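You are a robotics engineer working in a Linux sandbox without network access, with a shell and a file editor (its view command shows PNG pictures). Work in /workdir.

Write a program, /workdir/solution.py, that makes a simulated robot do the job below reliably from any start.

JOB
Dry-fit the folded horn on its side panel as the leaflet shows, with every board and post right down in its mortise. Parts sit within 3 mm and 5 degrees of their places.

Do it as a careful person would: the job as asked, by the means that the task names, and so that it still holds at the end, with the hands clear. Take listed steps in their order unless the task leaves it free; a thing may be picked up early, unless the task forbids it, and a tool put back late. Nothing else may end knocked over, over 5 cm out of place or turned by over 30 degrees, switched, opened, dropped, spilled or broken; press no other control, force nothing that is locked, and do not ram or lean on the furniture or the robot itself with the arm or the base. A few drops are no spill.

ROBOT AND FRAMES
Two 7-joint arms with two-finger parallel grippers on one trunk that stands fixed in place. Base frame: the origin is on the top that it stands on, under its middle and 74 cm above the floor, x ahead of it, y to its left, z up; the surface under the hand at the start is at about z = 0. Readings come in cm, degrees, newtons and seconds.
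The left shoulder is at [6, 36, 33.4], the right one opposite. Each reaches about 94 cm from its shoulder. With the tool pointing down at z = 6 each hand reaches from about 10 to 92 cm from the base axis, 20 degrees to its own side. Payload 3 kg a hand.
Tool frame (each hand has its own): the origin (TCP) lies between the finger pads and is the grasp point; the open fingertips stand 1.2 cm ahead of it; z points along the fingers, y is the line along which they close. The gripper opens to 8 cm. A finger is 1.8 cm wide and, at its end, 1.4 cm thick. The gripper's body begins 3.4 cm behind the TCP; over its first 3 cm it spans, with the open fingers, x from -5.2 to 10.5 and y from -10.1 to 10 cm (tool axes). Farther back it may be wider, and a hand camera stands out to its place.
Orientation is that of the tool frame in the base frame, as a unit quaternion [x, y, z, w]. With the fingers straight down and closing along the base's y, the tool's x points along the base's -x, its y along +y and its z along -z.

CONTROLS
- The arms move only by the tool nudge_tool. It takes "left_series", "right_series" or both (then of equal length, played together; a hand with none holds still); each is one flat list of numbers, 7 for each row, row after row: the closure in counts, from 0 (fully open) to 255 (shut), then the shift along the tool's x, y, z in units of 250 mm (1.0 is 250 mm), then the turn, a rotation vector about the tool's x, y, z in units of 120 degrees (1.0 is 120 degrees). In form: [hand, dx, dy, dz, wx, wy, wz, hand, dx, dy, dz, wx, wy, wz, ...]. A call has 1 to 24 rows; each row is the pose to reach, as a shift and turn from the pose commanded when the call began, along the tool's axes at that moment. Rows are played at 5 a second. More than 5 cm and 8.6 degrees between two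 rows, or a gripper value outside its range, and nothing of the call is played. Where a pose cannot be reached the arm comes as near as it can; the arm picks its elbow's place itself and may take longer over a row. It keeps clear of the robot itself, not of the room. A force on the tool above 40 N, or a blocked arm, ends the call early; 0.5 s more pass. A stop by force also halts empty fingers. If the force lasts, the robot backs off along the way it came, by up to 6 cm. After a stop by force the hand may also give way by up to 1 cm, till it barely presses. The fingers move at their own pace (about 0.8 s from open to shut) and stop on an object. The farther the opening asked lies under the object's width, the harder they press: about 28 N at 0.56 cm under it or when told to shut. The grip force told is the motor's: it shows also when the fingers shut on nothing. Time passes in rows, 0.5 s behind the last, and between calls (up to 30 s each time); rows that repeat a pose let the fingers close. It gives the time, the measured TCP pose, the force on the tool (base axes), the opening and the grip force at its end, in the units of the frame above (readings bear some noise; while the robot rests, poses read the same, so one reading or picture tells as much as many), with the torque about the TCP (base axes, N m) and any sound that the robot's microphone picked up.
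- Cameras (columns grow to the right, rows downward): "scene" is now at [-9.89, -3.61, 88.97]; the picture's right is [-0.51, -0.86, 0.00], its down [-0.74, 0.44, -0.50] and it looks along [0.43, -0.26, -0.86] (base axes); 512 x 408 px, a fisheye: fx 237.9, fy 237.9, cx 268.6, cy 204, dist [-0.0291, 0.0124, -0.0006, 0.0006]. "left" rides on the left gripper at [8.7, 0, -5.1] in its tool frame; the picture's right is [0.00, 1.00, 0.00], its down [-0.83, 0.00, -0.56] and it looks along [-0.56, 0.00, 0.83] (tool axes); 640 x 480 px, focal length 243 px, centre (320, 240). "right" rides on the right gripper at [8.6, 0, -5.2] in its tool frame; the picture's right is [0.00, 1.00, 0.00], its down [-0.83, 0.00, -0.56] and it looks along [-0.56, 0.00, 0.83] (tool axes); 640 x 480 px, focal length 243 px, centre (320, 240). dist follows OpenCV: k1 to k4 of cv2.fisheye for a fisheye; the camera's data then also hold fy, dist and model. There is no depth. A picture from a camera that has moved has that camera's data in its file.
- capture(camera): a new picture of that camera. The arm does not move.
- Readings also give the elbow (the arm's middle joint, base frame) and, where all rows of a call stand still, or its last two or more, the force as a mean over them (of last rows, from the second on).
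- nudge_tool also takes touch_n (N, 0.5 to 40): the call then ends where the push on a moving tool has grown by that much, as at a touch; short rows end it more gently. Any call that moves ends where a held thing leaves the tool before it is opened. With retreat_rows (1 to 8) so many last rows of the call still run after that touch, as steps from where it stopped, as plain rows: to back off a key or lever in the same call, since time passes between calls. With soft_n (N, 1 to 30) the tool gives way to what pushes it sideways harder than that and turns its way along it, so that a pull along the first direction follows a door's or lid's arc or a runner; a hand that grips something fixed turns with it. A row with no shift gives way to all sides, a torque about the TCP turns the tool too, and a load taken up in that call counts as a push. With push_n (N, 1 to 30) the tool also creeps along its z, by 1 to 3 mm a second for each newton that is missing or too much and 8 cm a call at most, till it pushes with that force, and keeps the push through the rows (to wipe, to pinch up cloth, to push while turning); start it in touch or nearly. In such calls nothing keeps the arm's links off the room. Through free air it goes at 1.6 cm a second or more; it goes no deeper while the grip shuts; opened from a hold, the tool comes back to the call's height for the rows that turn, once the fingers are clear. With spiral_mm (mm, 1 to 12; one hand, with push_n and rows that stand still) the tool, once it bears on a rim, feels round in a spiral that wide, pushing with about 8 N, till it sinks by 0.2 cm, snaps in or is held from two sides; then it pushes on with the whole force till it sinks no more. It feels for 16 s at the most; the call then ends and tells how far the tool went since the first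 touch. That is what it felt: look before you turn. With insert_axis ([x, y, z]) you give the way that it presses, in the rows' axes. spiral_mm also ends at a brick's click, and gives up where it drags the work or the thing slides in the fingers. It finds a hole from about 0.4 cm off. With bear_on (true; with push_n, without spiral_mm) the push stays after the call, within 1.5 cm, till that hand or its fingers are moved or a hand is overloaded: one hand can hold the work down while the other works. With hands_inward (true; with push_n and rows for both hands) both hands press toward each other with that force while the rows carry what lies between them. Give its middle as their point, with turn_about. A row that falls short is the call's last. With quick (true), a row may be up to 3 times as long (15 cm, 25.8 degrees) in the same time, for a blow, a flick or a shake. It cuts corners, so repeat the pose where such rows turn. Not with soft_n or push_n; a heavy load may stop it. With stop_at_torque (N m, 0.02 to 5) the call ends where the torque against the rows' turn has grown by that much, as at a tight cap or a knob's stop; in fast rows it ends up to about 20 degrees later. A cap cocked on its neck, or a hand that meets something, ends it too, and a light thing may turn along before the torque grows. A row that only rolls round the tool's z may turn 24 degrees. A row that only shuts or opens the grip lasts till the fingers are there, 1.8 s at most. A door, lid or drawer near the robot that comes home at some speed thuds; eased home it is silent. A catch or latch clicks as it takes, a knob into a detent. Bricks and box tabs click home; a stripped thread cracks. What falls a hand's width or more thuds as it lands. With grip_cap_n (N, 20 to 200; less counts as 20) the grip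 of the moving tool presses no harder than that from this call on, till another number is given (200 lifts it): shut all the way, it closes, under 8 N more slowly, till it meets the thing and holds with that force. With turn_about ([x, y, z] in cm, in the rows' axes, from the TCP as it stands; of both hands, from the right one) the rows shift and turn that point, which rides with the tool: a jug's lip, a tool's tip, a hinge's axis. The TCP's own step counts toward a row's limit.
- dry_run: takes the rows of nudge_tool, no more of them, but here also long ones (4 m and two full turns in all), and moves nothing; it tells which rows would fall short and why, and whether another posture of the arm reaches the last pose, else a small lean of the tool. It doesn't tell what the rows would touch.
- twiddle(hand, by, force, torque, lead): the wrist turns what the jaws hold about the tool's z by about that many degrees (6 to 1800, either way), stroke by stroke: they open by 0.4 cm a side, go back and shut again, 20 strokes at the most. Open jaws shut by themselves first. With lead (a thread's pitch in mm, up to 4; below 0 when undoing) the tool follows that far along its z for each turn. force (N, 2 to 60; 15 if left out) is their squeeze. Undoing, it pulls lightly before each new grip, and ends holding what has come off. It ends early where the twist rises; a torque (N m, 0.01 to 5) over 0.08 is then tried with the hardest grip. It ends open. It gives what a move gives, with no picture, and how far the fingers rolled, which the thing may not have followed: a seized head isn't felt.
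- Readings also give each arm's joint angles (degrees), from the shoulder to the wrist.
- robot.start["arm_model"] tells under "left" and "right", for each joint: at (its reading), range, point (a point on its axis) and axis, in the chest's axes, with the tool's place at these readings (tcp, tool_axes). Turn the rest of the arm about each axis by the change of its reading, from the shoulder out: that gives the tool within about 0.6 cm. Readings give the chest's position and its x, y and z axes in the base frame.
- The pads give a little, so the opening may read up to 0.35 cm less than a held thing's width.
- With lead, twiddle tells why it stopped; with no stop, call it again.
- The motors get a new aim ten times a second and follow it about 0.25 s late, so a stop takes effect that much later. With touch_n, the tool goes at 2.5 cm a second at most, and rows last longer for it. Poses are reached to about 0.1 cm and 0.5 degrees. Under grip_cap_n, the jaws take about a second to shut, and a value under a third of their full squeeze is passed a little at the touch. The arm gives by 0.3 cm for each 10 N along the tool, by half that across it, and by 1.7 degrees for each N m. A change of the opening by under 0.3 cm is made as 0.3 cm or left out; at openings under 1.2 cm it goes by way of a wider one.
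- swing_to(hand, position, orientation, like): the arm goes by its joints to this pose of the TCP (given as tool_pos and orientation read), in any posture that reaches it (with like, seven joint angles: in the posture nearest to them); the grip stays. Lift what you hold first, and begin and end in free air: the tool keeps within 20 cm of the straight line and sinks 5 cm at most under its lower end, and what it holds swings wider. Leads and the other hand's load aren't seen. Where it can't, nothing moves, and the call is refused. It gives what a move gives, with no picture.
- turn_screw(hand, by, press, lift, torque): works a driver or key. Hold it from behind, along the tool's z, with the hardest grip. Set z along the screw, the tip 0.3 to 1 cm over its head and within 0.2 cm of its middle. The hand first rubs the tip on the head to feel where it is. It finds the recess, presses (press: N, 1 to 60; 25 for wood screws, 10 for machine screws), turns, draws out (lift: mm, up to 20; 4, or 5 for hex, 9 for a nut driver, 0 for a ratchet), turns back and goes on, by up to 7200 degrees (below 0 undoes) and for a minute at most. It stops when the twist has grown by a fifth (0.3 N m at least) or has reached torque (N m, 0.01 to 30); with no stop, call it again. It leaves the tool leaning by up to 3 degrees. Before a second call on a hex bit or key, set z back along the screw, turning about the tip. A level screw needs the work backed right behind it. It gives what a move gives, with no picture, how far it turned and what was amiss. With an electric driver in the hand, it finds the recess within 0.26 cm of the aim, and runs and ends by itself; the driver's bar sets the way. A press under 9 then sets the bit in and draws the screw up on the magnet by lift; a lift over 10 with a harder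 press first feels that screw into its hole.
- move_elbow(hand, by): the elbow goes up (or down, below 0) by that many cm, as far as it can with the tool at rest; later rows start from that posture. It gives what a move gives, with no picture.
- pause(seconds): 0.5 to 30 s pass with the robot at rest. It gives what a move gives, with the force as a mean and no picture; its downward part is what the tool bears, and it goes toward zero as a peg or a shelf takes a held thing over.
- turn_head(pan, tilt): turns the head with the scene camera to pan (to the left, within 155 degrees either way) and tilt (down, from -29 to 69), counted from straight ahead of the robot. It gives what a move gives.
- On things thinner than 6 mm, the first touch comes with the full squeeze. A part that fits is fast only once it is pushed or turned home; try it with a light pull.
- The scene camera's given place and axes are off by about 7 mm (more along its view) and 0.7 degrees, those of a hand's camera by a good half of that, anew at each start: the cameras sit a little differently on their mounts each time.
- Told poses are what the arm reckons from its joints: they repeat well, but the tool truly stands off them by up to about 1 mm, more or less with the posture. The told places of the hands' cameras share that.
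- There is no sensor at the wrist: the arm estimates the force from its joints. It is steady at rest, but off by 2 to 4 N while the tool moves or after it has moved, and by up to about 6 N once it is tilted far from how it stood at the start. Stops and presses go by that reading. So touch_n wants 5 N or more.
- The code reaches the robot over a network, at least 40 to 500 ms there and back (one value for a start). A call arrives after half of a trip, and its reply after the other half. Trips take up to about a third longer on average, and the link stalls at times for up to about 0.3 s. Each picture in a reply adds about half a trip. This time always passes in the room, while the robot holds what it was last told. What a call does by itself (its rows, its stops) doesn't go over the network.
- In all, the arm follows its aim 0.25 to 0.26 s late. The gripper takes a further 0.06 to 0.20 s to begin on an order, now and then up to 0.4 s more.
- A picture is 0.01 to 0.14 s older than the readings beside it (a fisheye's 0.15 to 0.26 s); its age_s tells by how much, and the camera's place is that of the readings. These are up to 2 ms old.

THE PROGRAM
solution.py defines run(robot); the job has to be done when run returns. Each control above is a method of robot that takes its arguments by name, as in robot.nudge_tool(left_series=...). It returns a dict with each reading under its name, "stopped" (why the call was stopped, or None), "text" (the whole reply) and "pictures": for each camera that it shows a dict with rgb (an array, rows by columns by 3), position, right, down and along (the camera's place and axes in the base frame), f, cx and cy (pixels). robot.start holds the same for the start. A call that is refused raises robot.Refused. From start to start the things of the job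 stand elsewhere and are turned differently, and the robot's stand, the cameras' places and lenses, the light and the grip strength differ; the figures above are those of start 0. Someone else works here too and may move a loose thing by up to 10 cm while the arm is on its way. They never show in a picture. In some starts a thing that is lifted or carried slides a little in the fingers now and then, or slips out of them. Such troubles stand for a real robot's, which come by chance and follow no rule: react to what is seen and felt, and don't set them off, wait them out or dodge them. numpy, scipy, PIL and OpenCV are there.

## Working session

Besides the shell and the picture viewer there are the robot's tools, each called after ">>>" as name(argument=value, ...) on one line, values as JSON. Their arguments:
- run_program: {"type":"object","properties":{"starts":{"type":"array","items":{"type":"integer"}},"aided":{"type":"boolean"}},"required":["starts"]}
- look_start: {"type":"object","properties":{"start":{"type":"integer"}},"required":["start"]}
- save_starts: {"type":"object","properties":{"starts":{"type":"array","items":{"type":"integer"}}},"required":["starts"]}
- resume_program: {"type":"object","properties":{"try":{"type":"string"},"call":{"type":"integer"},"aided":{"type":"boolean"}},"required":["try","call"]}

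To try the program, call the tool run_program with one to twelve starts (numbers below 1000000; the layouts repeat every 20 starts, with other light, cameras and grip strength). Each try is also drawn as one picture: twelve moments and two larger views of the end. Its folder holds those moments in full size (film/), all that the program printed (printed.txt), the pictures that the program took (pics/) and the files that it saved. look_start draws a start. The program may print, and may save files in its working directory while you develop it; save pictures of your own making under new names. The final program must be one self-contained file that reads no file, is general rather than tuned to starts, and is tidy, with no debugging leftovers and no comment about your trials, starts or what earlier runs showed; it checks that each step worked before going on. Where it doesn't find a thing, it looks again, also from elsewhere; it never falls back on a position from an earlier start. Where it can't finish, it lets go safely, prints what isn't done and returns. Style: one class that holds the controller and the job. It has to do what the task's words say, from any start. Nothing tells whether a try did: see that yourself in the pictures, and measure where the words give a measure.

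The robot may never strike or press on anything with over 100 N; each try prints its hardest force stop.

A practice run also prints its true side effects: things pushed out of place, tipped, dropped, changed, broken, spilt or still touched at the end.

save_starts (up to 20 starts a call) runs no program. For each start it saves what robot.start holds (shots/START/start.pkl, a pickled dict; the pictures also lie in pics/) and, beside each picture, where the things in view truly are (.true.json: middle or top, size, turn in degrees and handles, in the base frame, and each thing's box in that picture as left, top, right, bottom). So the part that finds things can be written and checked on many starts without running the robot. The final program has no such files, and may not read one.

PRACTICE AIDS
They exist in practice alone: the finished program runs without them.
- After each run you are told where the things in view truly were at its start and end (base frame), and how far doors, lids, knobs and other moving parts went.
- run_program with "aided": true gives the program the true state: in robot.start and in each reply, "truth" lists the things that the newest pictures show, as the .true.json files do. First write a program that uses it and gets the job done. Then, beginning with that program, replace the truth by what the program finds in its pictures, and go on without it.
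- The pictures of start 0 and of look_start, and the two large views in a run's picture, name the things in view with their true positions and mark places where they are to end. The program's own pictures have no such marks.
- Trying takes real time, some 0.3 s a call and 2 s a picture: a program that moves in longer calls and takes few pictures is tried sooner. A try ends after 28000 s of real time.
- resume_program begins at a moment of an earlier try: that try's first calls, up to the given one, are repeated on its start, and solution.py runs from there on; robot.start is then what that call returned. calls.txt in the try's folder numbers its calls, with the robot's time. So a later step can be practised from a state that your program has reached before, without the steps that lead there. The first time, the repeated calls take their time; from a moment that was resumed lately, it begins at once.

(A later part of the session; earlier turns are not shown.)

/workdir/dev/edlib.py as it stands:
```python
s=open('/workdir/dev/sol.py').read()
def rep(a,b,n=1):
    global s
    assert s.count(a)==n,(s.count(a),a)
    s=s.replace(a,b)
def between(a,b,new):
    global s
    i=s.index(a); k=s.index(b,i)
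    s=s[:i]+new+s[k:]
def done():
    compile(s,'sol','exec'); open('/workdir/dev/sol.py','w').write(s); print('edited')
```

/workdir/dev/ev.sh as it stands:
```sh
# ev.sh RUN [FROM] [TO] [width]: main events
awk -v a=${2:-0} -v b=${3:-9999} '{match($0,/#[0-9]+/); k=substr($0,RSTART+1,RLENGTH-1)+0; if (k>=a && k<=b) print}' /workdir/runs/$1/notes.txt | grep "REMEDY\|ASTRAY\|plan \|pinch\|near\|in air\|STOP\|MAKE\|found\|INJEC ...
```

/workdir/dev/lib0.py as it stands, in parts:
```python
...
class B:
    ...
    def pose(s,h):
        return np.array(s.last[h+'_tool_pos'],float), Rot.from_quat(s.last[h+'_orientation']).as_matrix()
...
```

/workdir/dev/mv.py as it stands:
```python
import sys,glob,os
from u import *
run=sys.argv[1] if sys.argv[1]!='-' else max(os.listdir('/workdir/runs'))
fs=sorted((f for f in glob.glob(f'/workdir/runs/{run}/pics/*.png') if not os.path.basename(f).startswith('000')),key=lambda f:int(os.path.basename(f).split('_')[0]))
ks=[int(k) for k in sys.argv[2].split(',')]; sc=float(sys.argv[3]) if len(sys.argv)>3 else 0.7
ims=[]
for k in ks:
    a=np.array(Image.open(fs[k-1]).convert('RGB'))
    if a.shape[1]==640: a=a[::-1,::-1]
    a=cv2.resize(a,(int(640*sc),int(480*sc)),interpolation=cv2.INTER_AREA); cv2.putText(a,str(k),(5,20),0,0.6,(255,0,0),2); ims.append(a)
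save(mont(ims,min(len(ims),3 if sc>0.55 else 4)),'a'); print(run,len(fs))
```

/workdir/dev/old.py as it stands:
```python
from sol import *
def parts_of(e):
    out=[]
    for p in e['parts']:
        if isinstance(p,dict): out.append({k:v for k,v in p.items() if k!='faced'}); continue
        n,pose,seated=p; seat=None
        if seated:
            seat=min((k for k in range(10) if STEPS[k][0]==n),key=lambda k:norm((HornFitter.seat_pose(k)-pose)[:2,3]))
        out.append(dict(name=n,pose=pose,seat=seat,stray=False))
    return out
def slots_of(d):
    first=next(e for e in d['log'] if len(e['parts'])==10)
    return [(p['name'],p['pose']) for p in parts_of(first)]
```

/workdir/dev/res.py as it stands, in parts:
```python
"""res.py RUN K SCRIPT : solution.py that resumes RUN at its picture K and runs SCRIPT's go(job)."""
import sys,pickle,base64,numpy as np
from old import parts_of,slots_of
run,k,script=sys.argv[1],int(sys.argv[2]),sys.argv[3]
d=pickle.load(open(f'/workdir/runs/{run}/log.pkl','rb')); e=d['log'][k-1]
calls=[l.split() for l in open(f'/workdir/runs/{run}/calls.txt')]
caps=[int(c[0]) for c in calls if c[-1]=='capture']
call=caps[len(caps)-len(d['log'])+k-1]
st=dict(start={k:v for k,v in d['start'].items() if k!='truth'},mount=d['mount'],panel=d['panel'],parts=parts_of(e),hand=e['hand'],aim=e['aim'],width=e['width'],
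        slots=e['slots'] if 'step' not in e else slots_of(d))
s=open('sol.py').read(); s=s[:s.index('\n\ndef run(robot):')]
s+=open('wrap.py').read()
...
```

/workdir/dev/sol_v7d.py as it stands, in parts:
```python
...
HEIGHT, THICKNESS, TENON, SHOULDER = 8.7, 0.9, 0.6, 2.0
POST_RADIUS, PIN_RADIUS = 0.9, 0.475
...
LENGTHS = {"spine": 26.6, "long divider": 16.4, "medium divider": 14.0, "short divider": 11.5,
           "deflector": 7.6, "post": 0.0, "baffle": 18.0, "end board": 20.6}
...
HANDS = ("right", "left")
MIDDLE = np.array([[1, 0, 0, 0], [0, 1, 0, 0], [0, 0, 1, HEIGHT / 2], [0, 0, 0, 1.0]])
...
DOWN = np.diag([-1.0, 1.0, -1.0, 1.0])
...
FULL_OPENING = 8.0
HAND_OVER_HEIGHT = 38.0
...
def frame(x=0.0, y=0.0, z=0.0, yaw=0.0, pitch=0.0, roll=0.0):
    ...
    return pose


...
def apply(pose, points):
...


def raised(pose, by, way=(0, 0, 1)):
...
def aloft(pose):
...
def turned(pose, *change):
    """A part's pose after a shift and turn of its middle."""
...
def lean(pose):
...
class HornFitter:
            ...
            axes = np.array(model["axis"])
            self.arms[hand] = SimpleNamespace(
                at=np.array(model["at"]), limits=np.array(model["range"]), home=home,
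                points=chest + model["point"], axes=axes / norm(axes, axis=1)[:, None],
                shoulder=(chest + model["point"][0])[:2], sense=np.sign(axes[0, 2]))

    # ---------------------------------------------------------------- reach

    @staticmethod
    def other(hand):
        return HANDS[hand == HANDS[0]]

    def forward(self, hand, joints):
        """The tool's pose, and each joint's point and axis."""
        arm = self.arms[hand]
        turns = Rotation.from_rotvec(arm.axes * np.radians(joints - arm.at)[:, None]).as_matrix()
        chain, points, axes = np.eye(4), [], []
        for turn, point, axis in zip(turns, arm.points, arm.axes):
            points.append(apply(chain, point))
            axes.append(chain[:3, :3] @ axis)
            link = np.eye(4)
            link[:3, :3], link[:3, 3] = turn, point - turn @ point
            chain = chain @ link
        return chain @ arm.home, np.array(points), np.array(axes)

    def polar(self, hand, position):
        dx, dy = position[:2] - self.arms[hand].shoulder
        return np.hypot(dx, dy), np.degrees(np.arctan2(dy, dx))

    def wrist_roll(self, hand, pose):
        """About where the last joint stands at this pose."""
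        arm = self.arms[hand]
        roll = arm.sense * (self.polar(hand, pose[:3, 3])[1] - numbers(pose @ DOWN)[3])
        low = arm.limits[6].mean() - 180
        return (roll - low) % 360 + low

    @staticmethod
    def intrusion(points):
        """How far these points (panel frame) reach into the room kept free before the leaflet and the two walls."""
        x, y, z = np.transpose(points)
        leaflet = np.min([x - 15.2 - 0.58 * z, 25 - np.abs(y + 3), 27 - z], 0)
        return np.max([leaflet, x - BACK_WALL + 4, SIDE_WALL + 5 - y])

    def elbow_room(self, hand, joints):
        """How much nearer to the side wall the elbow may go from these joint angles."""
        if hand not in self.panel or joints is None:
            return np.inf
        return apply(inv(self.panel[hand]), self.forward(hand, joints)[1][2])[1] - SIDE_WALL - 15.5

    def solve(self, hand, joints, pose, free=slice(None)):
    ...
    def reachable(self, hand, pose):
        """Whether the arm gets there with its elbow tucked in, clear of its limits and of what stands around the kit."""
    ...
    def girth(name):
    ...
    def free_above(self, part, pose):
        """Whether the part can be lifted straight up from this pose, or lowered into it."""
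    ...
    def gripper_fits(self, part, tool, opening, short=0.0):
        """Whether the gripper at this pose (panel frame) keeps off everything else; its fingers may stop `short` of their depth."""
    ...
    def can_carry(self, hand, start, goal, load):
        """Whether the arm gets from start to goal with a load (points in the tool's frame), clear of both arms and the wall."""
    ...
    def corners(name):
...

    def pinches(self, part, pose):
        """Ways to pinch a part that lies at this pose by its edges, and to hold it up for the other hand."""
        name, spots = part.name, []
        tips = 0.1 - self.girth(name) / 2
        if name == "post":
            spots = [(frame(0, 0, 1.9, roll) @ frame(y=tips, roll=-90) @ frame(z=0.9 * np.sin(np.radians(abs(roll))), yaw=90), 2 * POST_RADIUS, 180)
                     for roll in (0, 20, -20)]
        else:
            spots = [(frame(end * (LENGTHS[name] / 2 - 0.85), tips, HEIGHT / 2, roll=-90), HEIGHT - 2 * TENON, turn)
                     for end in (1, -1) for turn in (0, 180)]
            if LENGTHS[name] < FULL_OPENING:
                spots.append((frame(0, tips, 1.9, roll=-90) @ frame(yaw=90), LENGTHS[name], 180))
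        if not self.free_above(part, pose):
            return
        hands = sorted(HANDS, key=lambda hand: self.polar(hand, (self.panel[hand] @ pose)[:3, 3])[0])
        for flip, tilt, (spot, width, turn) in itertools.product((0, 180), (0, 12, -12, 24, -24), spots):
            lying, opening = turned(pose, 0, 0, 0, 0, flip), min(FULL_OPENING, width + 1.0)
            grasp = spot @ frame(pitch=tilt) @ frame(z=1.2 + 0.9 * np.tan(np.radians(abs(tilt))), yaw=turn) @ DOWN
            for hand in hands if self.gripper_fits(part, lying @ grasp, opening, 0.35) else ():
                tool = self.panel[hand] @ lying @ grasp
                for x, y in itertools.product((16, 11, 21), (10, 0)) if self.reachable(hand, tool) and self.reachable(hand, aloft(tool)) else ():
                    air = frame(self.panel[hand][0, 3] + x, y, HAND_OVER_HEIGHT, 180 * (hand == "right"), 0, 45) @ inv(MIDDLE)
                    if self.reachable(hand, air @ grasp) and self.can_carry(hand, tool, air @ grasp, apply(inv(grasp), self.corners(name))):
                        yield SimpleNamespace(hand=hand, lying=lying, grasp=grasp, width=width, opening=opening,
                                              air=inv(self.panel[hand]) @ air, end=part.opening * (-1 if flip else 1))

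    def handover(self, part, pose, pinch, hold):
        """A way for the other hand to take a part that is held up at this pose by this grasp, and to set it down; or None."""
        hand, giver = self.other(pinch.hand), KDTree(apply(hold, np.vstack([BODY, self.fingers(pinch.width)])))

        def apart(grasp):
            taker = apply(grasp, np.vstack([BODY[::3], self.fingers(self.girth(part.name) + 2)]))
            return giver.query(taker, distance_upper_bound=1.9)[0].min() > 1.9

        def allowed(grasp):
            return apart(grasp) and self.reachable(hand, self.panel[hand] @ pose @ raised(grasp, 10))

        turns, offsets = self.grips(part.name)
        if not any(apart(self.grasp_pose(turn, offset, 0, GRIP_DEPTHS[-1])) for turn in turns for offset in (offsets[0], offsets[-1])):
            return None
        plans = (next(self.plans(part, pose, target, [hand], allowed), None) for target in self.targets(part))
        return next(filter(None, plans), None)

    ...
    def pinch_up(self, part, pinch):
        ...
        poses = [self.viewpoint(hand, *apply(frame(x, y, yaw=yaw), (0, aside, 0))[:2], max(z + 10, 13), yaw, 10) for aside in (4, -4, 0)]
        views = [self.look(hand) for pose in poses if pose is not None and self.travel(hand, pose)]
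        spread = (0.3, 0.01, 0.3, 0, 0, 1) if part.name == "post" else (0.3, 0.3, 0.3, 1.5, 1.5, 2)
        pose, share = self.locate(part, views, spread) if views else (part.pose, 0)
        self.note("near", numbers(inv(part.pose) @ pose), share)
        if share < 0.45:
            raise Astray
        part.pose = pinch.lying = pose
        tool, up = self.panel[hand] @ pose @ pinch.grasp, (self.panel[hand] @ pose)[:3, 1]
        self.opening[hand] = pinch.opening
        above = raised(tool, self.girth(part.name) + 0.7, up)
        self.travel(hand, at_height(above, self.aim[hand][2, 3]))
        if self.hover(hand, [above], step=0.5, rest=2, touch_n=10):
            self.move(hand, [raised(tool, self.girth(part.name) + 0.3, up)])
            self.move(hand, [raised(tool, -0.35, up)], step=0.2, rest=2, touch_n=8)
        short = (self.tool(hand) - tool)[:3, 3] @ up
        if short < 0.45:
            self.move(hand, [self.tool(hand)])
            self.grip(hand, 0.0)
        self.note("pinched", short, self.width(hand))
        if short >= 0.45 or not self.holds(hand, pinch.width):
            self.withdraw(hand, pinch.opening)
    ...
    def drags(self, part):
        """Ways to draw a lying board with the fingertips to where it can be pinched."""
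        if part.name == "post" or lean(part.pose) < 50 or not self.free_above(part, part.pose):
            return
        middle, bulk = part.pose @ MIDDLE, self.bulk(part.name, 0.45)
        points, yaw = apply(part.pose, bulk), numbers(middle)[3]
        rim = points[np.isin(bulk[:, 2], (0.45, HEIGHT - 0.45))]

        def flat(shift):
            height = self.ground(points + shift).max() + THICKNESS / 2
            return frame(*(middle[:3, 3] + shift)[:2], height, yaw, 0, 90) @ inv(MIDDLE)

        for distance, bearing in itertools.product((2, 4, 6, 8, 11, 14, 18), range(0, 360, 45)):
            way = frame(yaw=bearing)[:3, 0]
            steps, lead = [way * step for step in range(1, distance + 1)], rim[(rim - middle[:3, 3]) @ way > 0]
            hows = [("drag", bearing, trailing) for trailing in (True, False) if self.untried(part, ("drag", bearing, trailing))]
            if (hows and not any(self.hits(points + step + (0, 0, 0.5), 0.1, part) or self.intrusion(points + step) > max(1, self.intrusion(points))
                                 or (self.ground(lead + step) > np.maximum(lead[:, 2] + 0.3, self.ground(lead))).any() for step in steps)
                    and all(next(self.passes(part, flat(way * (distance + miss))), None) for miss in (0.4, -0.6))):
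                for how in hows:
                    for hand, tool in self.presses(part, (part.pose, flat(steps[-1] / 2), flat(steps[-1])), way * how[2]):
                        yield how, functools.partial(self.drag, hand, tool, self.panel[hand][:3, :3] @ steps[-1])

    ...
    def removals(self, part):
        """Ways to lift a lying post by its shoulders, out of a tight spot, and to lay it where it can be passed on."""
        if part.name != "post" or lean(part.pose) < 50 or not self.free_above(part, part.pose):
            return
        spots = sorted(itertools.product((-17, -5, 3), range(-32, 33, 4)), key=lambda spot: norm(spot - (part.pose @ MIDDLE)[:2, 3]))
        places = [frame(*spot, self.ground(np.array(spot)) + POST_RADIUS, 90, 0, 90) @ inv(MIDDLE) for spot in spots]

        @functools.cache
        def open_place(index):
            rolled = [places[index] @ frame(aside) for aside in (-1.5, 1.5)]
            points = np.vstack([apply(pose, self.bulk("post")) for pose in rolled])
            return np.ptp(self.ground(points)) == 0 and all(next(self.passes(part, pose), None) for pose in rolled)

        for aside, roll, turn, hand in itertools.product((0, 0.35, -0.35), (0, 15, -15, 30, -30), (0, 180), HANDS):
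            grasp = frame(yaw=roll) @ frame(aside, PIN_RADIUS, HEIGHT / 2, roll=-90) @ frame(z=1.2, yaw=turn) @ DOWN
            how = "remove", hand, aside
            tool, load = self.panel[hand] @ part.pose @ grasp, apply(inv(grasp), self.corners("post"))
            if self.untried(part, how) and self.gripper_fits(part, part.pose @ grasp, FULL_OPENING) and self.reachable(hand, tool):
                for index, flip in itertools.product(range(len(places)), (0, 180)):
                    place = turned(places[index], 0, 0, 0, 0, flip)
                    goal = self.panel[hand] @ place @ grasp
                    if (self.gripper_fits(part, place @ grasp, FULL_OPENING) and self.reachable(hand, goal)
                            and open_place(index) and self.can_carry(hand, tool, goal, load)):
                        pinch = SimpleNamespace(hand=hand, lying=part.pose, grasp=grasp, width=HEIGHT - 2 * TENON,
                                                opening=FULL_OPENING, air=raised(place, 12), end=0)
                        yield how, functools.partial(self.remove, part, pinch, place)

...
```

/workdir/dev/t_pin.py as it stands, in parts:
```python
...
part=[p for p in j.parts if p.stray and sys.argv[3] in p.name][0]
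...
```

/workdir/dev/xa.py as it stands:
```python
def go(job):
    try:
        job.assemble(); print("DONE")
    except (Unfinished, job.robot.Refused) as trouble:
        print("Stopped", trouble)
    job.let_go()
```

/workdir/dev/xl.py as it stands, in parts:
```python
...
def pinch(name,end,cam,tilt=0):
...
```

>>> run_program(starts=[90,91,92,93,94,96,97,98], aided=true)

```text
start 90: the program ran to its end; ended at 569 s after 333 calls; force stops 0; side effects: none; picture: runs/049_start90/film.png
truly, at the start (base frame, cm): spine board middle [39.0, 21.4, 5.0], turned 0.0 degrees; long divider middle [39.0, 14.2, 5.0], turned 0.0 degrees; medium divider middle [39.0, -38.2, 5.0], turned 0.0 degrees; short divider middle [34.0, -34.6, 5.0], turned 0.0 degrees; deflector board middle [34.0, 10.6, 5.0], turned 0.0 degrees; baffle board middle [39.0, -41.8, 5.0], turned 0.0 degrees; end board middle [39.0, 17.8, 5.0], turned 0.0 degrees; end board middle [39.0, -45.4, 5.0], turned 0.0 degrees; beech brace post middle [46.0, 10.6, 5.0], turned 90.0 degrees; beech brace post middle [46.0, -34.6, 5.0], turned 90.0 degrees; ceramic resistor middle [47.5, 36.0, 1.5], turned -90.0 degrees; ceramic resistor middle [41.8, 36.0, 1.5], turned -90.0 degrees; leaflet middle [64.0, -9.6, 13.3], turned -92.0 degrees; terminal plug middle [36.1, 36.0, 1.7], turned -90.0 degrees; red capacitor middle [47.6, 44.0, 2.5], turned -90.0 degrees; yellow capacitor middle [41.8, 44.0, 2.2], turned -90.0 degrees
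truly, at the end (base frame, cm): spine board middle [48.9, -12.1, 5.3], turned 90.0 degrees; long divider middle [38.0, -6.1, 5.3], turned 0.0 degrees; medium divider middle [41.3, -9.9, 5.3], turned 5.0 degrees; short divider middle [35.6, -15.6, 5.3], turned 5.0 degrees; deflector board middle [45.2, -22.1, 5.3], turned 46.0 degrees; baffle board middle [29.2, -7.7, 5.3], turned -90.0 degrees; end board middle [39.0, 1.8, 5.3], turned 0.0 degrees; end board middle [39.0, -25.9, 5.3], turned 0.0 degrees; beech brace post middle [42.6, -2.1, 5.3], turned 89.0 degrees; beech brace post middle [33.5, -21.0, 5.3], turned 89.0 degrees; crossover board middle [39.0, 67.0, 2.7], turned -90.0 degrees; leaflet middle [63.8, 67.0, 13.3], turned -90.0 degrees; blue capacitor middle [36.0, 44.0, 2.0], turned -90.0 degrees; yellow capacitor middle [41.8, 44.0, 2.2], turned -90.0 degrees; cartridge fuse middle [30.3, 44.0, 1.8], turned -90.0 degrees; red capacitor middle [47.6, 44.0, 2.5], turned -90.0 degrees
All boards and posts are down in their mortises.
[461s #72] INJECT end board 20

start 91: the program ran to its end; ended at 586 s after 366 calls; force stops 0; side effects: none; picture: runs/049_start91/film.png
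truly, at the start (base frame, cm): spine board middle [29.0, 26.4, 5.0], turned 0.0 degrees; long divider middle [29.0, 19.2, 5.0], turned 0.0 degrees; medium divider middle [29.0, -33.2, 5.0], turned 0.0 degrees; short divider middle [24.0, -29.6, 5.0], turned 0.0 degrees; deflector board middle [24.0, 15.6, 5.0], turned 0.0 degrees; baffle board middle [29.0, -36.8, 5.0], turned 0.0 degrees; end board middle [29.0, 22.8, 5.0], turned 0.0 degrees; end board middle [29.0, -40.4, 5.0], turned 0.0 degrees; beech brace post middle [36.0, 15.6, 5.0], turned 90.0 degrees; beech brace post middle [36.0, -29.6, 5.0], turned 90.0 degrees; leaflet middle [54.4, -15.7, 13.3], turned -89.0 degrees; red capacitor middle [37.6, 49.0, 2.5], turned -90.0 degrees; mortised side panel middle [29.0, -7.0, 0.8], turned -90.0 degrees; leaflet middle [53.8, 72.0, 13.3], turned -90.0 degrees
truly, at the end (base frame, cm): spine board middle [38.9, -7.0, 5.3], turned 90.0 degrees; long divider middle [27.9, -1.1, 5.3], turned 0.0 degrees; medium divider middle [31.3, -4.9, 5.3], turned 5.0 degrees; short divider middle [25.5, -10.6, 5.3], turned 5.0 degrees; deflector board middle [35.1, -17.1, 5.3], turned 45.0 degrees; baffle board middle [19.1, -2.7, 5.3], turned -90.0 degrees; end board middle [28.9, 6.8, 5.3], turned 0.0 degrees; end board middle [29.0, -20.8, 5.3], turned 0.0 degrees; beech brace post middle [23.5, -16.0, 5.3], turned 90.0 degrees; beech brace post middle [32.5, 2.9, 5.3], turned 90.0 degrees; leaflet middle [53.8, 72.0, 13.3], turned -90.0 degrees; red capacitor middle [37.6, 49.0, 2.5], turned -90.0 degrees; crossover board middle [29.0, 72.0, 2.7], turned -90.0 degrees; ceramic resistor middle [37.5, 41.0, 1.5], turned -90.0 degrees
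All boards and posts are down in their mortises.
[468s #72] INJECT end board 20

start 92: the program ran to its end; ended at 1004 s after 541 calls; force stops 0; side effects: none; picture: runs/049_start92/film.png
truly, at the start (base frame, cm): spine board middle [39.0, 11.4, 5.0], turned 0.0 degrees; long divider middle [39.0, 4.2, 5.0], turned 0.0 degrees; medium divider middle [39.0, -48.2, 5.0], turned 0.0 degrees; short divider middle [34.0, -44.6, 5.0], turned 0.0 degrees; deflector board middle [34.0, 0.6, 5.0], turned 0.0 degrees; baffle board middle [39.0, -51.8, 5.0], turned 0.0 degrees; end board middle [39.0, 7.8, 5.0], turned 0.0 degrees; end board middle [39.0, -55.4, 5.0], turned 0.0 degrees; beech brace post middle [46.0, 0.6, 5.0], turned 90.0 degrees; beech brace post middle [46.0, -44.6, 5.0], turned 90.0 degrees; mortised side panel middle [39.0, -22.0, 0.8], turned -90.0 degrees; leaflet middle [64.9, -19.4, 13.3], turned -90.0 degrees; ceramic resistor middle [47.5, 26.0, 1.5], turned -90.0 degrees; ceramic resistor middle [41.8, 26.0, 1.5], turned -90.0 degrees; red capacitor middle [47.6, 34.0, 2.5], turned -90.0 degrees; terminal plug middle [36.1, 26.0, 1.7], turned -90.0 degrees
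truly, at the end (base frame, cm): spine board middle [48.9, -21.9, 5.3], turned 90.0 degrees; long divider middle [37.9, -16.0, 5.3], turned 0.0 degrees; medium divider middle [41.3, -19.9, 5.3], turned 5.0 degrees; short divider middle [35.6, -25.6, 5.3], turned 5.0 degrees; deflector board middle [45.2, -32.1, 5.3], turned 45.0 degrees; baffle board middle [29.2, -17.7, 5.3], turned -90.0 degrees; end board middle [39.0, -8.2, 5.3], turned 0.0 degrees; end board middle [39.1, -35.8, 5.3], turned 0.0 degrees; beech brace post middle [33.5, -31.0, 5.3], turned 91.0 degrees; beech brace post middle [42.5, -12.1, 5.3], turned 88.0 degrees; crossover board middle [39.0, 57.0, 2.7], turned -90.0 degrees; leaflet middle [63.8, 57.0, 13.3], turned -90.0 degrees; large copper coil middle [47.0, 79.0, 1.3], turned 90.0 degrees
All boards and posts are down in their mortises.
[149s #24] INJECT spine 21
[343s #66] INJECT long divider 16

start 93: the simulator could not run this start; take another

start 94: the program ran to its end; ended at 4508 s after 2377 calls; force stops 0; side effects: none; picture: runs/049_start94/film.png
truly, at the start (base frame, cm): spine board middle [29.0, 26.4, 5.0], turned 0.0 degrees; long divider middle [29.0, 19.2, 5.0], turned 0.0 degrees; medium divider middle [29.0, -33.2, 5.0], turned 0.0 degrees; short divider middle [24.0, -29.6, 5.0], turned 0.0 degrees; deflector board middle [24.0, 15.6, 5.0], turned 0.0 degrees; baffle board middle [29.0, -36.8, 5.0], turned 0.0 degrees; end board middle [29.0, 22.8, 5.0], turned 0.0 degrees; end board middle [29.0, -40.4, 5.0], turned 0.0 degrees; beech brace post middle [36.0, 15.6, 5.0], turned 90.0 degrees; beech brace post middle [36.0, -29.6, 5.0], turned 90.0 degrees; leaflet middle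 [53.2, -8.7, 13.3], turned -87.0 degrees; ceramic resistor middle [37.5, 41.0, 1.5], turned -90.0 degrees; red capacitor middle [37.6, 49.0, 2.5], turned -90.0 degrees; ceramic resistor middle [31.8, 41.0, 1.5], turned -90.0 degrees; yellow capacitor middle [31.8, 49.0, 2.2], turned -90.0 degrees; mortised side panel middle [29.0, -7.0, 0.8], turned -90.0 degrees
truly, at the end (base frame, cm): spine board middle [38.9, -7.1, 5.3], turned 90.0 degrees; long divider middle [27.9, -1.1, 5.3], turned 0.0 degrees; medium divider middle [29.0, -36.9, 2.5], turned -2.0 degrees; short divider middle [29.0, 19.2, 4.9], turned 0.0 degrees; deflector board middle [32.3, -18.2, 5.3], turned -45.0 degrees; baffle board middle [29.0, -40.7, 2.5], turned -2.0 degrees; end board middle [29.0, 22.8, 5.0], turned 0.0 degrees; end board middle [29.1, -45.7, 1.1], turned 0.0 degrees; beech brace post middle [36.0, 15.6, 5.0], turned 90.0 degrees; beech brace post middle [36.0, -29.6, 5.0], turned 90.0 degrees; leaflet middle [53.8, 72.0, 13.3], turned -90.0 degrees; red capacitor middle [37.6, 49.0, 2.5], turned -90.0 degrees; yellow capacitor middle [31.8, 49.0, 2.2], turned -90.0 degrees; crossover board middle [29.0, 72.0, 2.7], turned -90.0 degrees; ceramic resistor middle [37.5, 41.0, 1.5], turned -90.0 degrees; ceramic resistor middle [31.8, 41.0, 1.5], turned -90.0 degrees
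Stopped: no way was found to go on. Not fitted: medium divider, short divider, deflector, post, post, baffle, end board, end board.
[308s #48] INJECT deflector 18
[3922s #637] INJECT medium divider 8

start 96: the program ran to its end; ended at 2344 s after 1206 calls; force stops 0; side effects: none; picture: runs/049_start96/film.png
truly, at the start (base frame, cm): spine board middle [39.0, 16.4, 5.0], turned 0.0 degrees; long divider middle [39.0, 9.2, 5.0], turned 0.0 degrees; medium divider middle [39.0, -43.2, 5.0], turned 0.0 degrees; short divider middle [34.0, -39.6, 5.0], turned 0.0 degrees; deflector board middle [34.0, 5.6, 5.0], turned 0.0 degrees; baffle board middle [39.0, -46.8, 5.0], turned 0.0 degrees; end board middle [39.0, 12.8, 5.0], turned 0.0 degrees; end board middle [39.0, -50.4, 5.0], turned 0.0 degrees; beech brace post middle [46.0, 5.6, 5.0], turned 90.0 degrees; beech brace post middle [46.0, -39.6, 5.0], turned 90.0 degrees; ceramic resistor middle [47.5, 31.0, 1.5], turned -90.0 degrees; leaflet middle [64.3, -21.1, 13.3], turned -90.0 degrees; ceramic resistor middle [41.8, 31.0, 1.5], turned -90.0 degrees; red capacitor middle [47.6, 39.0, 2.5], turned -90.0 degrees; mortised side panel middle [39.0, -17.0, 0.8], turned -90.0 degrees
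truly, at the end (base frame, cm): spine board middle [48.9, -17.1, 5.3], turned -90.0 degrees; long divider middle [37.9, -11.1, 5.3], turned 0.0 degrees; medium divider middle [41.3, -14.9, 5.3], turned 5.0 degrees; short divider middle [35.5, -20.6, 5.3], turned 5.0 degrees; deflector board middle [45.1, -27.1, 5.3], turned 45.0 degrees; baffle board middle [29.2, -12.7, 5.3], turned -90.0 degrees; end board middle [39.0, -3.2, 5.3], turned 0.0 degrees; end board middle [39.0, -30.9, 5.3], turned 0.0 degrees; beech brace post middle [33.5, -26.0, 5.3], turned 117.0 degrees; beech brace post middle [42.6, -7.1, 5.3], turned 154.0 degrees; crossover board middle [39.0, 62.0, 2.7], turned -90.0 degrees; leaflet middle [63.9, 62.0, 13.3], turned -90.0 degrees; blue capacitor middle [36.0, 39.0, 2.0], turned -90.0 degrees; yellow capacitor middle [41.9, 39.0, 2.2], turned -90.0 degrees
All boards and posts are down in their mortises.
[318s #48] INJECT deflector 15
[809s #115] INJECT post 11

start 97: the program ran to its end; ended at 741 s after 430 calls; force stops 0; side effects: none; picture: runs/049_start97/film.png
truly, at the start (base frame, cm): spine board middle [29.0, 26.4, 5.0], turned 0.0 degrees; long divider middle [29.0, 19.2, 5.0], turned 0.0 degrees; medium divider middle [29.0, -33.2, 5.0], turned 0.0 degrees; short divider middle [24.0, -29.6, 5.0], turned 0.0 degrees; deflector board middle [24.0, 15.6, 5.0], turned 0.0 degrees; baffle board middle [29.0, -36.8, 5.0], turned 0.0 degrees; end board middle [29.0, 22.8, 5.0], turned 0.0 degrees; end board middle [29.0, -40.4, 5.0], turned 0.0 degrees; beech brace post middle [36.0, 15.6, 5.0], turned 90.0 degrees; beech brace post middle [36.0, -29.6, 5.0], turned 90.0 degrees; leaflet middle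 [54.7, -6.2, 13.3], turned -90.0 degrees; red capacitor middle [37.6, 49.0, 2.5], turned -90.0 degrees; leaflet middle [53.9, 72.0, 13.3], turned -90.0 degrees; mortised side panel middle [29.0, -7.0, 0.8], turned -90.0 degrees
truly, at the end (base frame, cm): spine board middle [38.9, -7.0, 5.3], turned 90.0 degrees; long divider middle [27.9, -1.1, 5.3], turned 0.0 degrees; medium divider middle [31.3, -4.9, 5.3], turned 5.0 degrees; short divider middle [25.5, -10.6, 5.3], turned 5.0 degrees; deflector board middle [35.2, -17.1, 5.3], turned 45.0 degrees; baffle board middle [19.1, -2.7, 5.3], turned -90.0 degrees; end board middle [29.0, 6.9, 5.3], turned 0.0 degrees; end board middle [29.1, -20.9, 5.3], turned 0.0 degrees; beech brace post middle [23.5, -16.0, 5.3], turned 91.0 degrees; beech brace post middle [32.5, 2.9, 5.3], turned 89.0 degrees; leaflet middle [53.9, 72.0, 13.3], turned -90.0 degrees; red capacitor middle [37.6, 49.0, 2.5], turned -90.0 degrees; crossover board middle [29.0, 72.0, 2.7], turned -90.0 degrees; ceramic resistor middle [37.5, 41.0, 1.5], turned -90.0 degrees
All boards and posts are down in their mortises.
[135s #24] INJECT spine 25
[365s #55] INJECT deflector 8

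start 98: the program ran to its end; ended at 1862 s after 1084 calls; force stops 0; side effects: none; picture: runs/049_start98/film.png
truly, at the start (base frame, cm): spine board middle [34.0, 21.4, 5.0], turned 0.0 degrees; long divider middle [34.0, 14.2, 5.0], turned 0.0 degrees; medium divider middle [34.0, -38.2, 5.0], turned 0.0 degrees; short divider middle [29.0, -34.6, 5.0], turned 0.0 degrees; deflector board middle [29.0, 10.6, 5.0], turned 0.0 degrees; baffle board middle [34.0, -41.8, 5.0], turned 0.0 degrees; end board middle [34.0, 17.8, 5.0], turned 0.0 degrees; end board middle [34.0, -45.4, 5.0], turned 0.0 degrees; beech brace post middle [41.0, 10.6, 5.0], turned 90.0 degrees; beech brace post middle [41.0, -34.6, 5.0], turned 90.0 degrees; leaflet middle [58.7, -13.0, 13.3], turned -92.0 degrees; ceramic resistor middle [42.5, 36.0, 1.5], turned -90.0 degrees; red capacitor middle [42.6, 44.0, 2.5], turned -90.0 degrees; mortised side panel middle [34.0, -12.0, 0.8], turned -90.0 degrees
truly, at the end (base frame, cm): spine board middle [43.9, -12.0, 5.3], turned -90.0 degrees; long divider middle [32.9, -6.1, 5.3], turned 0.0 degrees; medium divider middle [36.3, -9.9, 5.3], turned -175.0 degrees; short divider middle [30.5, -15.6, 5.3], turned 5.0 degrees; deflector board middle [40.2, -22.1, 5.3], turned 45.0 degrees; baffle board middle [24.2, -7.7, 5.3], turned -90.0 degrees; end board middle [34.0, 1.9, 5.3], turned 0.0 degrees; end board middle [34.0, -25.8, 5.3], turned 0.0 degrees; beech brace post middle [28.6, -21.0, 5.3], turned 90.0 degrees; beech brace post middle [37.6, -2.1, 5.3], turned 146.0 degrees; leaflet middle [58.9, 67.0, 13.3], turned -90.0 degrees; crossover board middle [34.0, 67.0, 2.7], turned -90.0 degrees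; yellow capacitor middle [36.9, 44.0, 2.2], turned -90.0 degrees; red capacitor middle [42.6, 44.0, 2.5], turned -90.0 degrees; blue capacitor middle [31.0, 44.0, 2.0], turned -90.0 degrees; cartridge fuse middle [25.3, 44.0, 1.8], turned -90.0 degrees
All boards and posts are down in their mortises.
[337s #54] INJECT post 11
[1473s #233] INJECT short divider 19
```

```bash
cd /workdir/dev; ./ev.sh 049_start94 48 330 100 | grep -v "near\|pinched" | head -70
```

```text
[#48] plan deflector right (0, 0, (0.0), 10, 1.9)
[#48] INJECT deflector 18
[#48] STOP right fly INJECTED DROP
[#48] ASTRAY
[#71] found deflector [ 3.53 -11.18 3.7 -18.88 89.84 -47.4 ] 0.77
[#71] MAKE ROOM short divider
[#73] plan short divider left (0, 0, (2.5), 0, 2.7)
[#77] MAKE ROOM medium divider
[#79] plan medium divider left (180, 0, (-2.0), 0, 2.7)
[#94] found deflector [ 3.53 -11.18 3.85 -18.02 89.62 133.42] 0.77
[#94] REMEDY deflector ('drag', 180, True)
[#94] STOP left drag row 14 (left hand): touch
[#105] found deflector [ 3.54 -11.17 3.77 -103.4 89.88 48.07] 0.78
[#105] REMEDY deflector ('drag', 90, True)
[#105] STOP left drag row 14 (left hand): touch
[#116] found deflector [ 3.54 -11.17 3.71 -103.05 89.85 48.37] 0.81
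[#116] REMEDY deflector ('drag', 90, False)
[#116] STOP left drag row 14 (left hand): touch
[#127] found deflector [ 3.57 -11.17 3.77 -116.69 89.69 34.86] 0.77
[#127] REMEDY deflector ('drag', 135, True)
[#127] STOP left drag row 13 (left hand): touch
[#138] found deflector [ 3.58 -11.16 3.75 -86.13 89.8 65.31] 0.8
[#138] REMEDY deflector ('drag', 135, False)
[#138] STOP left drag row 13 (left hand): touch
[#149] found deflector [ 3.57 -11.12 3.78 -90.99 89.86 60.31] 0.79
[#149] REMEDY deflector ('drag', 180, False)
[#149] STOP left drag row 14 (left hand): touch
[#160] found deflector [ 3.61 -11.16 3.71 -92.44 89.73 58.92] 0.79
[#160] REMEDY deflector ('drag', 90, True)
[#160] STOP left drag row 14 (left hand): touch
[#171] found deflector [ 3.59 -11.13 3.77 -88.32 89.73 62.75] 0.81
[#171] REMEDY deflector ('drag', 90, False)
[#171] STOP left drag row 14 (left hand): touch
[#182] found deflector [ 3.56 -11.13 3.76 -11.42 89.63 139.36] 0.76
[#182] REMEDY deflector ('drag', 180, True)
[#182] STOP left drag row 13 (left hand): touch
[#193] found deflector [ 3.49 -11.18 3.72 -120.28 89.8 30.71] 0.78
[#193] REMEDY deflector ('drag', 225, True)
[#193] STOP left drag row 13 (left hand): touch
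[#204] found deflector [ 3.48 -11.17 3.73 -122.78 89.8 28.13] 0.82
[#204] REMEDY deflector ('drag', 225, False)
[#204] STOP left drag row 13 (left hand): touch
[#215] found deflector [ 3.47 -11.21 3.77 -126.43 89.74 24.65] 0.77
[#215] REMEDY deflector ('drag', 270, True)
[#215] STOP left drag row 13 (left hand): touch
[#226] found deflector [ 3.43 -11.21 3.79 -29.3 89.68 121.65] 0.79
[#226] REMEDY deflector ('drag', 180, False)
[#226] STOP left drag row 13 (left hand): touch
[#237] found deflector [ 3.44 -11.23 3.78 -38.35 89.62 112.62] 0.77
[#237] REMEDY deflector ('drag', 180, True)
[#237] STOP left drag row 14 (left hand): touch
[#248] found deflector [ 3.4 -11.22 3.71 -113.99 89.71 37.17] 0.81
[#248] REMEDY deflector ('drag', 135, True)
[#248] STOP left drag row 14 (left hand): touch
[#259] found deflector [ 3.38 -11.21 3.83 -2.87 89.52 148.01] 0.76
[#259] REMEDY deflector ('drag', 225, True)
[#259] STOP left drag row 15 (left hand): touch
[#270] found deflector [ 3.39 -11.23 3.77 -107.3 89.62 43.85] 0.8
[#270] REMEDY deflector ('drag', 135, False)
[#270] STOP left drag row 13 (left hand): touch
[#281] found deflector [ 3.43 -11.23 3.73 -54.81 89.78 96.08] 0.8
[#281] REMEDY deflector ('drag', 180, False)
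[#281] STOP left drag row 13 (left hand): touch
[#292] found deflector [ 3.38 -11.25 3.72 -137.77 89.51 13.03] 0.78
[#292] REMEDY deflector ('drag', 225, False)
[#292] STOP left drag row 13 (left hand): touch
[#303] found deflector [ 3.4 -11.22 3.74 -53.42 89.81 97.2 ] 0.81
[#303] MAKE ROOM long divider
[#305] plan long divider right (180, 0, (0.0), 0, 2.7)
[#320] found deflector [ 3.44 -11.24 3.76 -39.67 89.65 110.88] 0.69
```

```bash
cd /workdir/dev; python3 mv.py 049_start94 53,54,55,56 0.7; ls /workdir/runs | tail -9
```

```text
049_start94 744
048_start99
049_start90
049_start91
049_start92
049_start93
049_start94
049_start96
049_start97
049_start98
```

View /workdir/pics/a.png

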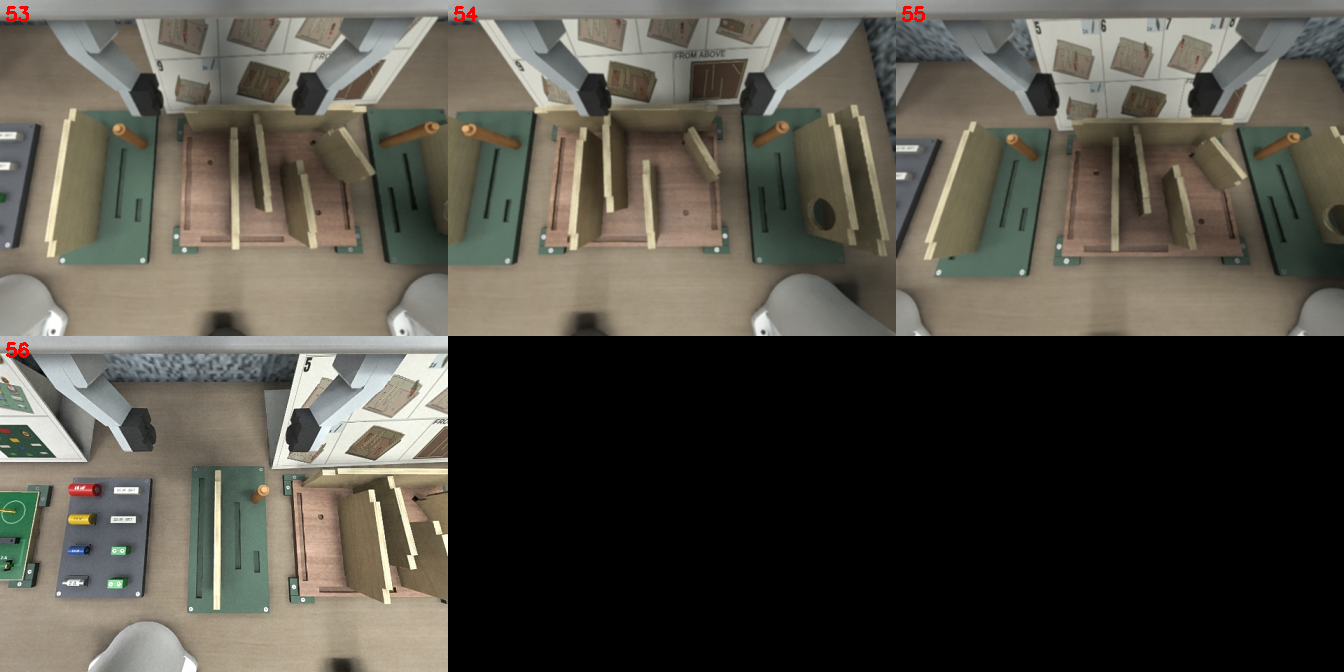

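```bash
cd /workdir/dev; for r in 96 98; do echo == $r; ./ev.sh 049_start$r 48 400 90 | grep -v "near\|pinched\|\] pinch \|in air\|plan \|drag row" | head -48; done
```

```text
== 96
[#48] INJECT deflector 15
[#48] STOP right fly INJECTED DROP
[#48] ASTRAY
[#59] found deflector [ 1.93 -1.08 8.53 21.94 -0.68 89.92] 0.9
[#59] found long divider [ -1. 6.82 3.84 179.95 0.15 11.24] 0.83
[#59] found short divider [-3.41 -4.38 3.8 5.04 -0.2 11.7 ] 0.76
[#59] REMEDY deflector ('pinch', 'right', (1.0), (-1.0), (0.0), (-1.0))
[#79] found long divider [ -1.05 6.75 3.91 -179.97 -0.34 11.03] 0.82
[#79] found short divider [-3.44 -4.6 3.87 4.8 0.08 9.69] 0.82
[#79] REMEDY long divider ('tip', 0)
[#79] STOP right tip_up row 5 (right hand): touch
[#90] found long divider [ -1.02 5.96 3.82 179.93 0.02 -0.19] 0.89
[#90] found short divider [-3.43 -4.5 3.76 4.82 0.04 11.16] 0.87
[#90] REMEDY short divider ('tip', 0)
[#101] found short divider [-3.51 -3.65 3.74 5.11 -0.27 -0.04] 0.8
[#115] INJECT post 11
[#115] STOP left fly INJECTED DROP
[#115] ASTRAY
[#126] found post [ 7.8 15.82 0.75 -77.18 71.27 1.35] 0.84
[#126] found post [ -1.44 9.47 1.03 18.95 89.92 179.34] 0.73
[#126] REMEDY post ('remove', 'right', 0.35)
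[#140] found post [ 7.77 15.87 0.72 -168.75 0.05 109.16] 0.86
[#140] found post [-16.98 7.77 -0.56 -90.65 0. 90.54] 0.8
[#140] REMEDY post ('pinch', 'left', (-6.0), (3.0), (-1.0), (0.0))
[#160] found post [ 7.77 15.86 0.79 -79.49 71.04 -0.73] 0.86
[#160] MAKE ROOM post
[#166] MAKE ROOM deflector
[#172] MAKE ROOM short divider
[#178] MAKE ROOM medium divider
[#184] MAKE ROOM long divider
[#190] MAKE ROOM spine
[#207] found post [ 7.8 15.97 0.58 -168.5 -0.07 107.96] 0.83
[#207] REMEDY post ('pinch', 'right', (3.0), (5.0), (0.0), (-1.0))
[#218] ASTRAY
[#229] found post [ 4.83 17.05 -0.37 -174.79 89.19 -0.06] 0.8
[#229] REMEDY post ('remove', 'right', 0)
[#232] STOP right lay_down row 9 (right hand): touch
[#243] found post [ 3.01 11.98 1.09 -90.42 0. 87.27] 0.8
[#243] REMEDY post ('pinch', 'right', (2.0), (4.0), (1.0), (-0.0))
== 98
[#54] INJECT post 11
[#54] STOP right fly INJECTED DROP
[#54] ASTRAY
[#65] found short divider [ -3.92 0.55 1.23 -175.1 -0.07 78.33] 0.92
[#65] found post [ 8.22 -13.43 0.84 86.17 89.54 -179.57] 0.84
[#65] found deflector [ 3.36 -7.79 0.5 46.92 -0.47 89.71] 0.96
[#65] found medium divider [ 1.93 6.6 1.53 4.47 -0.67 -77.71] 0.88
[#65] found long divider [ -1.17 10.26 0.46 -179.57 -0.1 90.05] 0.97
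[#65] REMEDY short divider ('pinch', 'left', (-3.0), (-0.0), (-1.0), (-0.0))
[#85] found deflector [ 3.36 -7.75 0.49 -133.09 0.38 90.31] 0.96
[#85] found medium divider [ 1.94 6.67 1.45 -175.47 -0.18 90.21] 0.9
[#85] found post [ 8.2 -13.42 0.84 175.85 0. 89.72] 0.84
[#85] found long divider [ -1.19 10.27 0.43 -179.53 0.19 89.84] 0.95
[#85] REMEDY medium divider ('pinch', 'right', (-1.0), (2.0), (-1.0), (-0.0))
[#105] found long divider [ -1.1 10.26 0.41 0.56 -0.03 -90.07] 0.99
[#105] found deflector [ 3.43 -7.79 0.44 -132.99 0.66 90.3 ] 0.97
[#105] found post [ 8.25 -13.43 0.91 90.51 89.66 4.48] 0.86
[#105] REMEDY long divider ('pinch', 'right', (-3.0), (3.0), (-1.0), (-0.0))
[#125] found deflector [ 3.39 -7.77 0.47 -132.98 0.7 90.04] 0.98
[#125] found post [ 8.26 -13.43 0.82 89.5 89.63 3.68] 0.86
[#125] REMEDY deflector ('drag', 180, True)
[#136] found post [ 8.25 -13.47 0.9 84.42 89.65 179.38] 0.86
[#136] found deflector [ 1.67 -7.72 0.46 -134.76 0.38 90.4 ] 0.97
[#136] REMEDY deflector ('pinch', 'left', (-0.0), (-2.0), (-1.0), (1.0))
[#156] found post [ 8.25 -13.44 0.86 91.39 89.78 6.04] 0.86
[#156] MAKE ROOM long divider
[#162] MAKE ROOM spine
[#179] found post [ 8.21 -13.42 0.88 85.58 89.27 179.87] 0.88
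[#179] REMEDY post ('remove', 'right', 0)
[#193] found post [ 3.02 -12.12 1.04 -178.17 89.13 -0.16] 0.88
[#193] REMEDY post ('pinch', 'right', (2.0), (-4.0), (1.0), (0.0))
[#233] INJECT short divider 19
[#234] STOP left bring INJECTED DROP
[#234] ASTRAY
[#245] found short divider [-3.45 -3.59 3.73 4.99 -0.07 -0.1 ] 0.89
```

```bash
cd /workdir/dev; python3 - <<'E'
from edlib import *
between('''    def pinches(self, part, pose):''','''    def handover(self''','''    @staticmethod
    def pinch_spots(name):
        """Where a fallen part can be pinched: the fingertips' frame, the width, the side that is up, and how deep the fingers go.

        The side is a turn about the part's z: 0 for a part that lies flat, and 90 either way for a board that stands on its end.
        """
        tips, half = 0.1 - HornFitter.girth(name) / 2, LENGTHS[name] / 2
        if name == "post":
            return [(frame(0, 0, 1.9, roll) @ frame(y=tips, roll=-90) @ frame(z=0.9 * np.sin(np.radians(abs(roll))), yaw=270),
                     2 * POST_RADIUS, 0, 2 * POST_RADIUS) for roll in (0, 20, -20)]
        spots = [(frame(end * (half - 0.85), tips, HEIGHT / 2, roll=-90) @ frame(yaw=turn), HEIGHT - 2 * TENON, 0, THICKNESS)
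                 for end in (1, -1) for turn in (0, 180)]
        if LENGTHS[name] < FULL_OPENING:
            spots.append((frame(0, tips, 1.9, roll=-90) @ frame(yaw=270), LENGTHS[name], 0, THICKNESS))
        return spots + [(frame(end * (half - 3.2), 0, 2.2, 0, 90 * end) @ frame(yaw=turn), THICKNESS, -90 * end, 3.2)
                        for end in (1, -1) for turn in (0, 180)]

    def pinches(self, part, pose):
        """Ways to pinch a part that has fallen to this pose, and to hold it up for the other hand."""
        if not self.free_above(part, pose):
            return
        hands = sorted(HANDS, key=lambda hand: self.polar(hand, (self.panel[hand] @ pose)[:3, 3])[0])
        for flip, tilt, (spot, width, side, depth) in itertools.product((0, 180), (0, 12, -12, 24, -24), self.pinch_spots(part.name)):
            lying, opening = turned(pose, 0, 0, 0, 0, flip), min(FULL_OPENING, width + 1.0)
            grasp, up = spot @ frame(pitch=tilt) @ frame(z=1.2 + 0.9 * np.tan(np.radians(abs(tilt)))) @ DOWN, frame(yaw=side)[:3, 1]
            for hand in hands if lying[2, :3] @ up > 0.5 and self.gripper_fits(part, lying @ grasp, opening, 0.35) else ():
                tool, load = self.panel[hand] @ lying @ grasp, apply(inv(grasp), self.corners(part.name))
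                for x, y in itertools.product((16, 11, 21), (10, 0)) if self.reachable(hand, tool) and self.reachable(hand, aloft(tool)) else ():
                    air = frame(self.panel[hand][0, 3] + x, y, HAND_OVER_HEIGHT, 180 * (hand == "right"), 0, 45) @ inv(MIDDLE @ frame(yaw=side))
                    if self.reachable(hand, air @ grasp) and self.can_carry(hand, tool, air @ grasp, load):
                        yield SimpleNamespace(hand=hand, lying=lying, grasp=grasp, width=width, opening=opening, up=up, depth=depth,
                                              air=inv(self.panel[hand]) @ air, end=part.opening * (-1 if flip else 1))

''')
rep("(self.panel[hand] @ pose)[:3, 1]\n","(self.panel[hand] @ pose)[:3, :3] @ pinch.up\n")
rep("raised(tool, self.girth(part.name) + 0.7, up)","raised(tool, pinch.depth + 0.7, up)")
rep("raised(tool, self.girth(part.name) + 0.3, up)","raised(tool, pinch.depth + 0.3, up)")
rep("""width=HEIGHT - 2 * TENON,
                                                opening=FULL_OPENING, air=raised(place, 12), end=0)""","""width=HEIGHT - 2 * TENON, opening=FULL_OPENING,
                                                up=(0, 1, 0), depth=2 * POST_RADIUS, air=raised(place, 12), end=0)""")
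rep("""        if part.name == "post" or lean(part.pose) < 50 or not self.free_above(part, part.pose):
            return
        middle, bulk""","""        if part.name == "post" or lean(part.pose) < 50 or part.pose[2, 1] < 0.5 or not self.free_above(part, part.pose):
            return
        middle, bulk""")
done()
E
cat t_pin.py | head -30; cat t_room.py | head -30
```

```text
edited
import sys,time
from rp import *
r=Run(sys.argv[1]); j=r.j; k=int(sys.argv[2])
j.parts=[Part(**p) for p in (parts_of(r.log[k]) if k>0 else r.d['parts'])]; j.slots=[Part(n,p) for n,p in r.log[k]['slots']]
part=[p for p in j.parts if p.stray and sys.argv[3] in p.name][0]
if len(sys.argv)>4: j.parts=[p for p in j.parts if p is part or p.seat is None]
print(apply(part.pose,[(0,0,0),(0,0,HEIGHT)]).round(1), 'free',j.free_above(part,part.pose))
from collections import Counter
C=Counter()
for n in ('gripper_fits','reachable','can_carry','handover'):
    def wrap(f,n=n):
        def g(*a,**k):
            v=f(*a,**k); C[n,bool(v)]+=1; return v
        return g
    setattr(j,n,wrap(getattr(j,n)))
print(len(list(j.pinches(part,part.pose))),C); print(next(j.passes(part),None) is not None,C)
"""t_room.py RUN K : what tidy would do in the state logged at picture K"""
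import sys,time
from rp import *
r=Run(sys.argv[1]); j=r.j; k=int(sys.argv[2])
j.parts=[Part(**p) for p in (parts_of(r.log[k]) if k>0 else r.d['parts'])]; j.slots=[Part(n,p) for n,p in r.log[k]['slots']]
def carry(part,plan): print('  carry',part.name,plan.hand,numbers(plan.seat).round(1)); part.pose,part.seat=plan.seat,None
j.carry=carry; strays=[p for p in j.parts if p.stray]; print([(p.name,numbers(p.pose@MIDDLE).round(1)) for p in strays])
t=time.time(); rem=j.remedy(strays); print(rem and rem[1],round(time.time()-t))
if not rem:
    print(j.make_room(strays),round(time.time()-t)); rem=j.remedy(strays); print(rem and rem[1])
if rem: print([a if isinstance(a,(str,float,bool)) else (numbers(inv(j.panel[rem[2].args[0]])@a@DOWN) if a.shape==(4,4) else a).round(1) for a in rem[2].args] if rem[1][0]=='drag' else '')
if rem and rem[1][0]=='remove': print(numbers(rem[2].args[1].lying@rem[2].args[1].grasp@DOWN).round(1),numbers(rem[2].args[2]@MIDDLE).round(1))
```

```bash
cd /workdir/dev; python3 t_pin.py 049_start94 72 defl | cut -c1-300; python3 t_room.py 049_start94 72 | cut -c1-200; for a in "049_start96 60" "049_start98 66" "047_start95 132"; do python3 t_room.py $a | tail -2| cut -c1-200; done
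```

```text
[[  7.4  -9.1   3.7]
 [ -0.3 -13.3   3.7]] free True
24 Counter({('reachable', True): 213, ('reachable', False): 38, ('can_carry', True): 24, ('gripper_fits', True): 11, ('gripper_fits', False): 9})
True Counter({('reachable', True): 337, ('reachable', False): 73, ('gripper_fits', True): 26, ('can_carry', True): 26, ('gripper_fits', False): 18, ('handover', True): 1})
[('deflector', array([  3.5, -11.2,   3.7, -18.9,  89.8, 132.6]))]
('pinch', 'left', np.float64(2.0), np.float64(-3.0), np.float64(1.0), np.float64(0.0)) 0

('pinch', 'right', np.float64(1.0), np.float64(-1.0), np.float64(0.0), np.float64(-1.0)) 3

('pinch', 'left', np.float64(-3.0), np.float64(-0.0), np.float64(-1.0), np.float64(-0.0)) 1

('pinch', 'left', np.float64(-1.0), np.float64(-3.0), np.float64(-0.0), np.float64(-1.0)) 1
```

```bash
cd /workdir/dev; python3 res.py 049_start94 71 xa.py
```

```text
call 240
```

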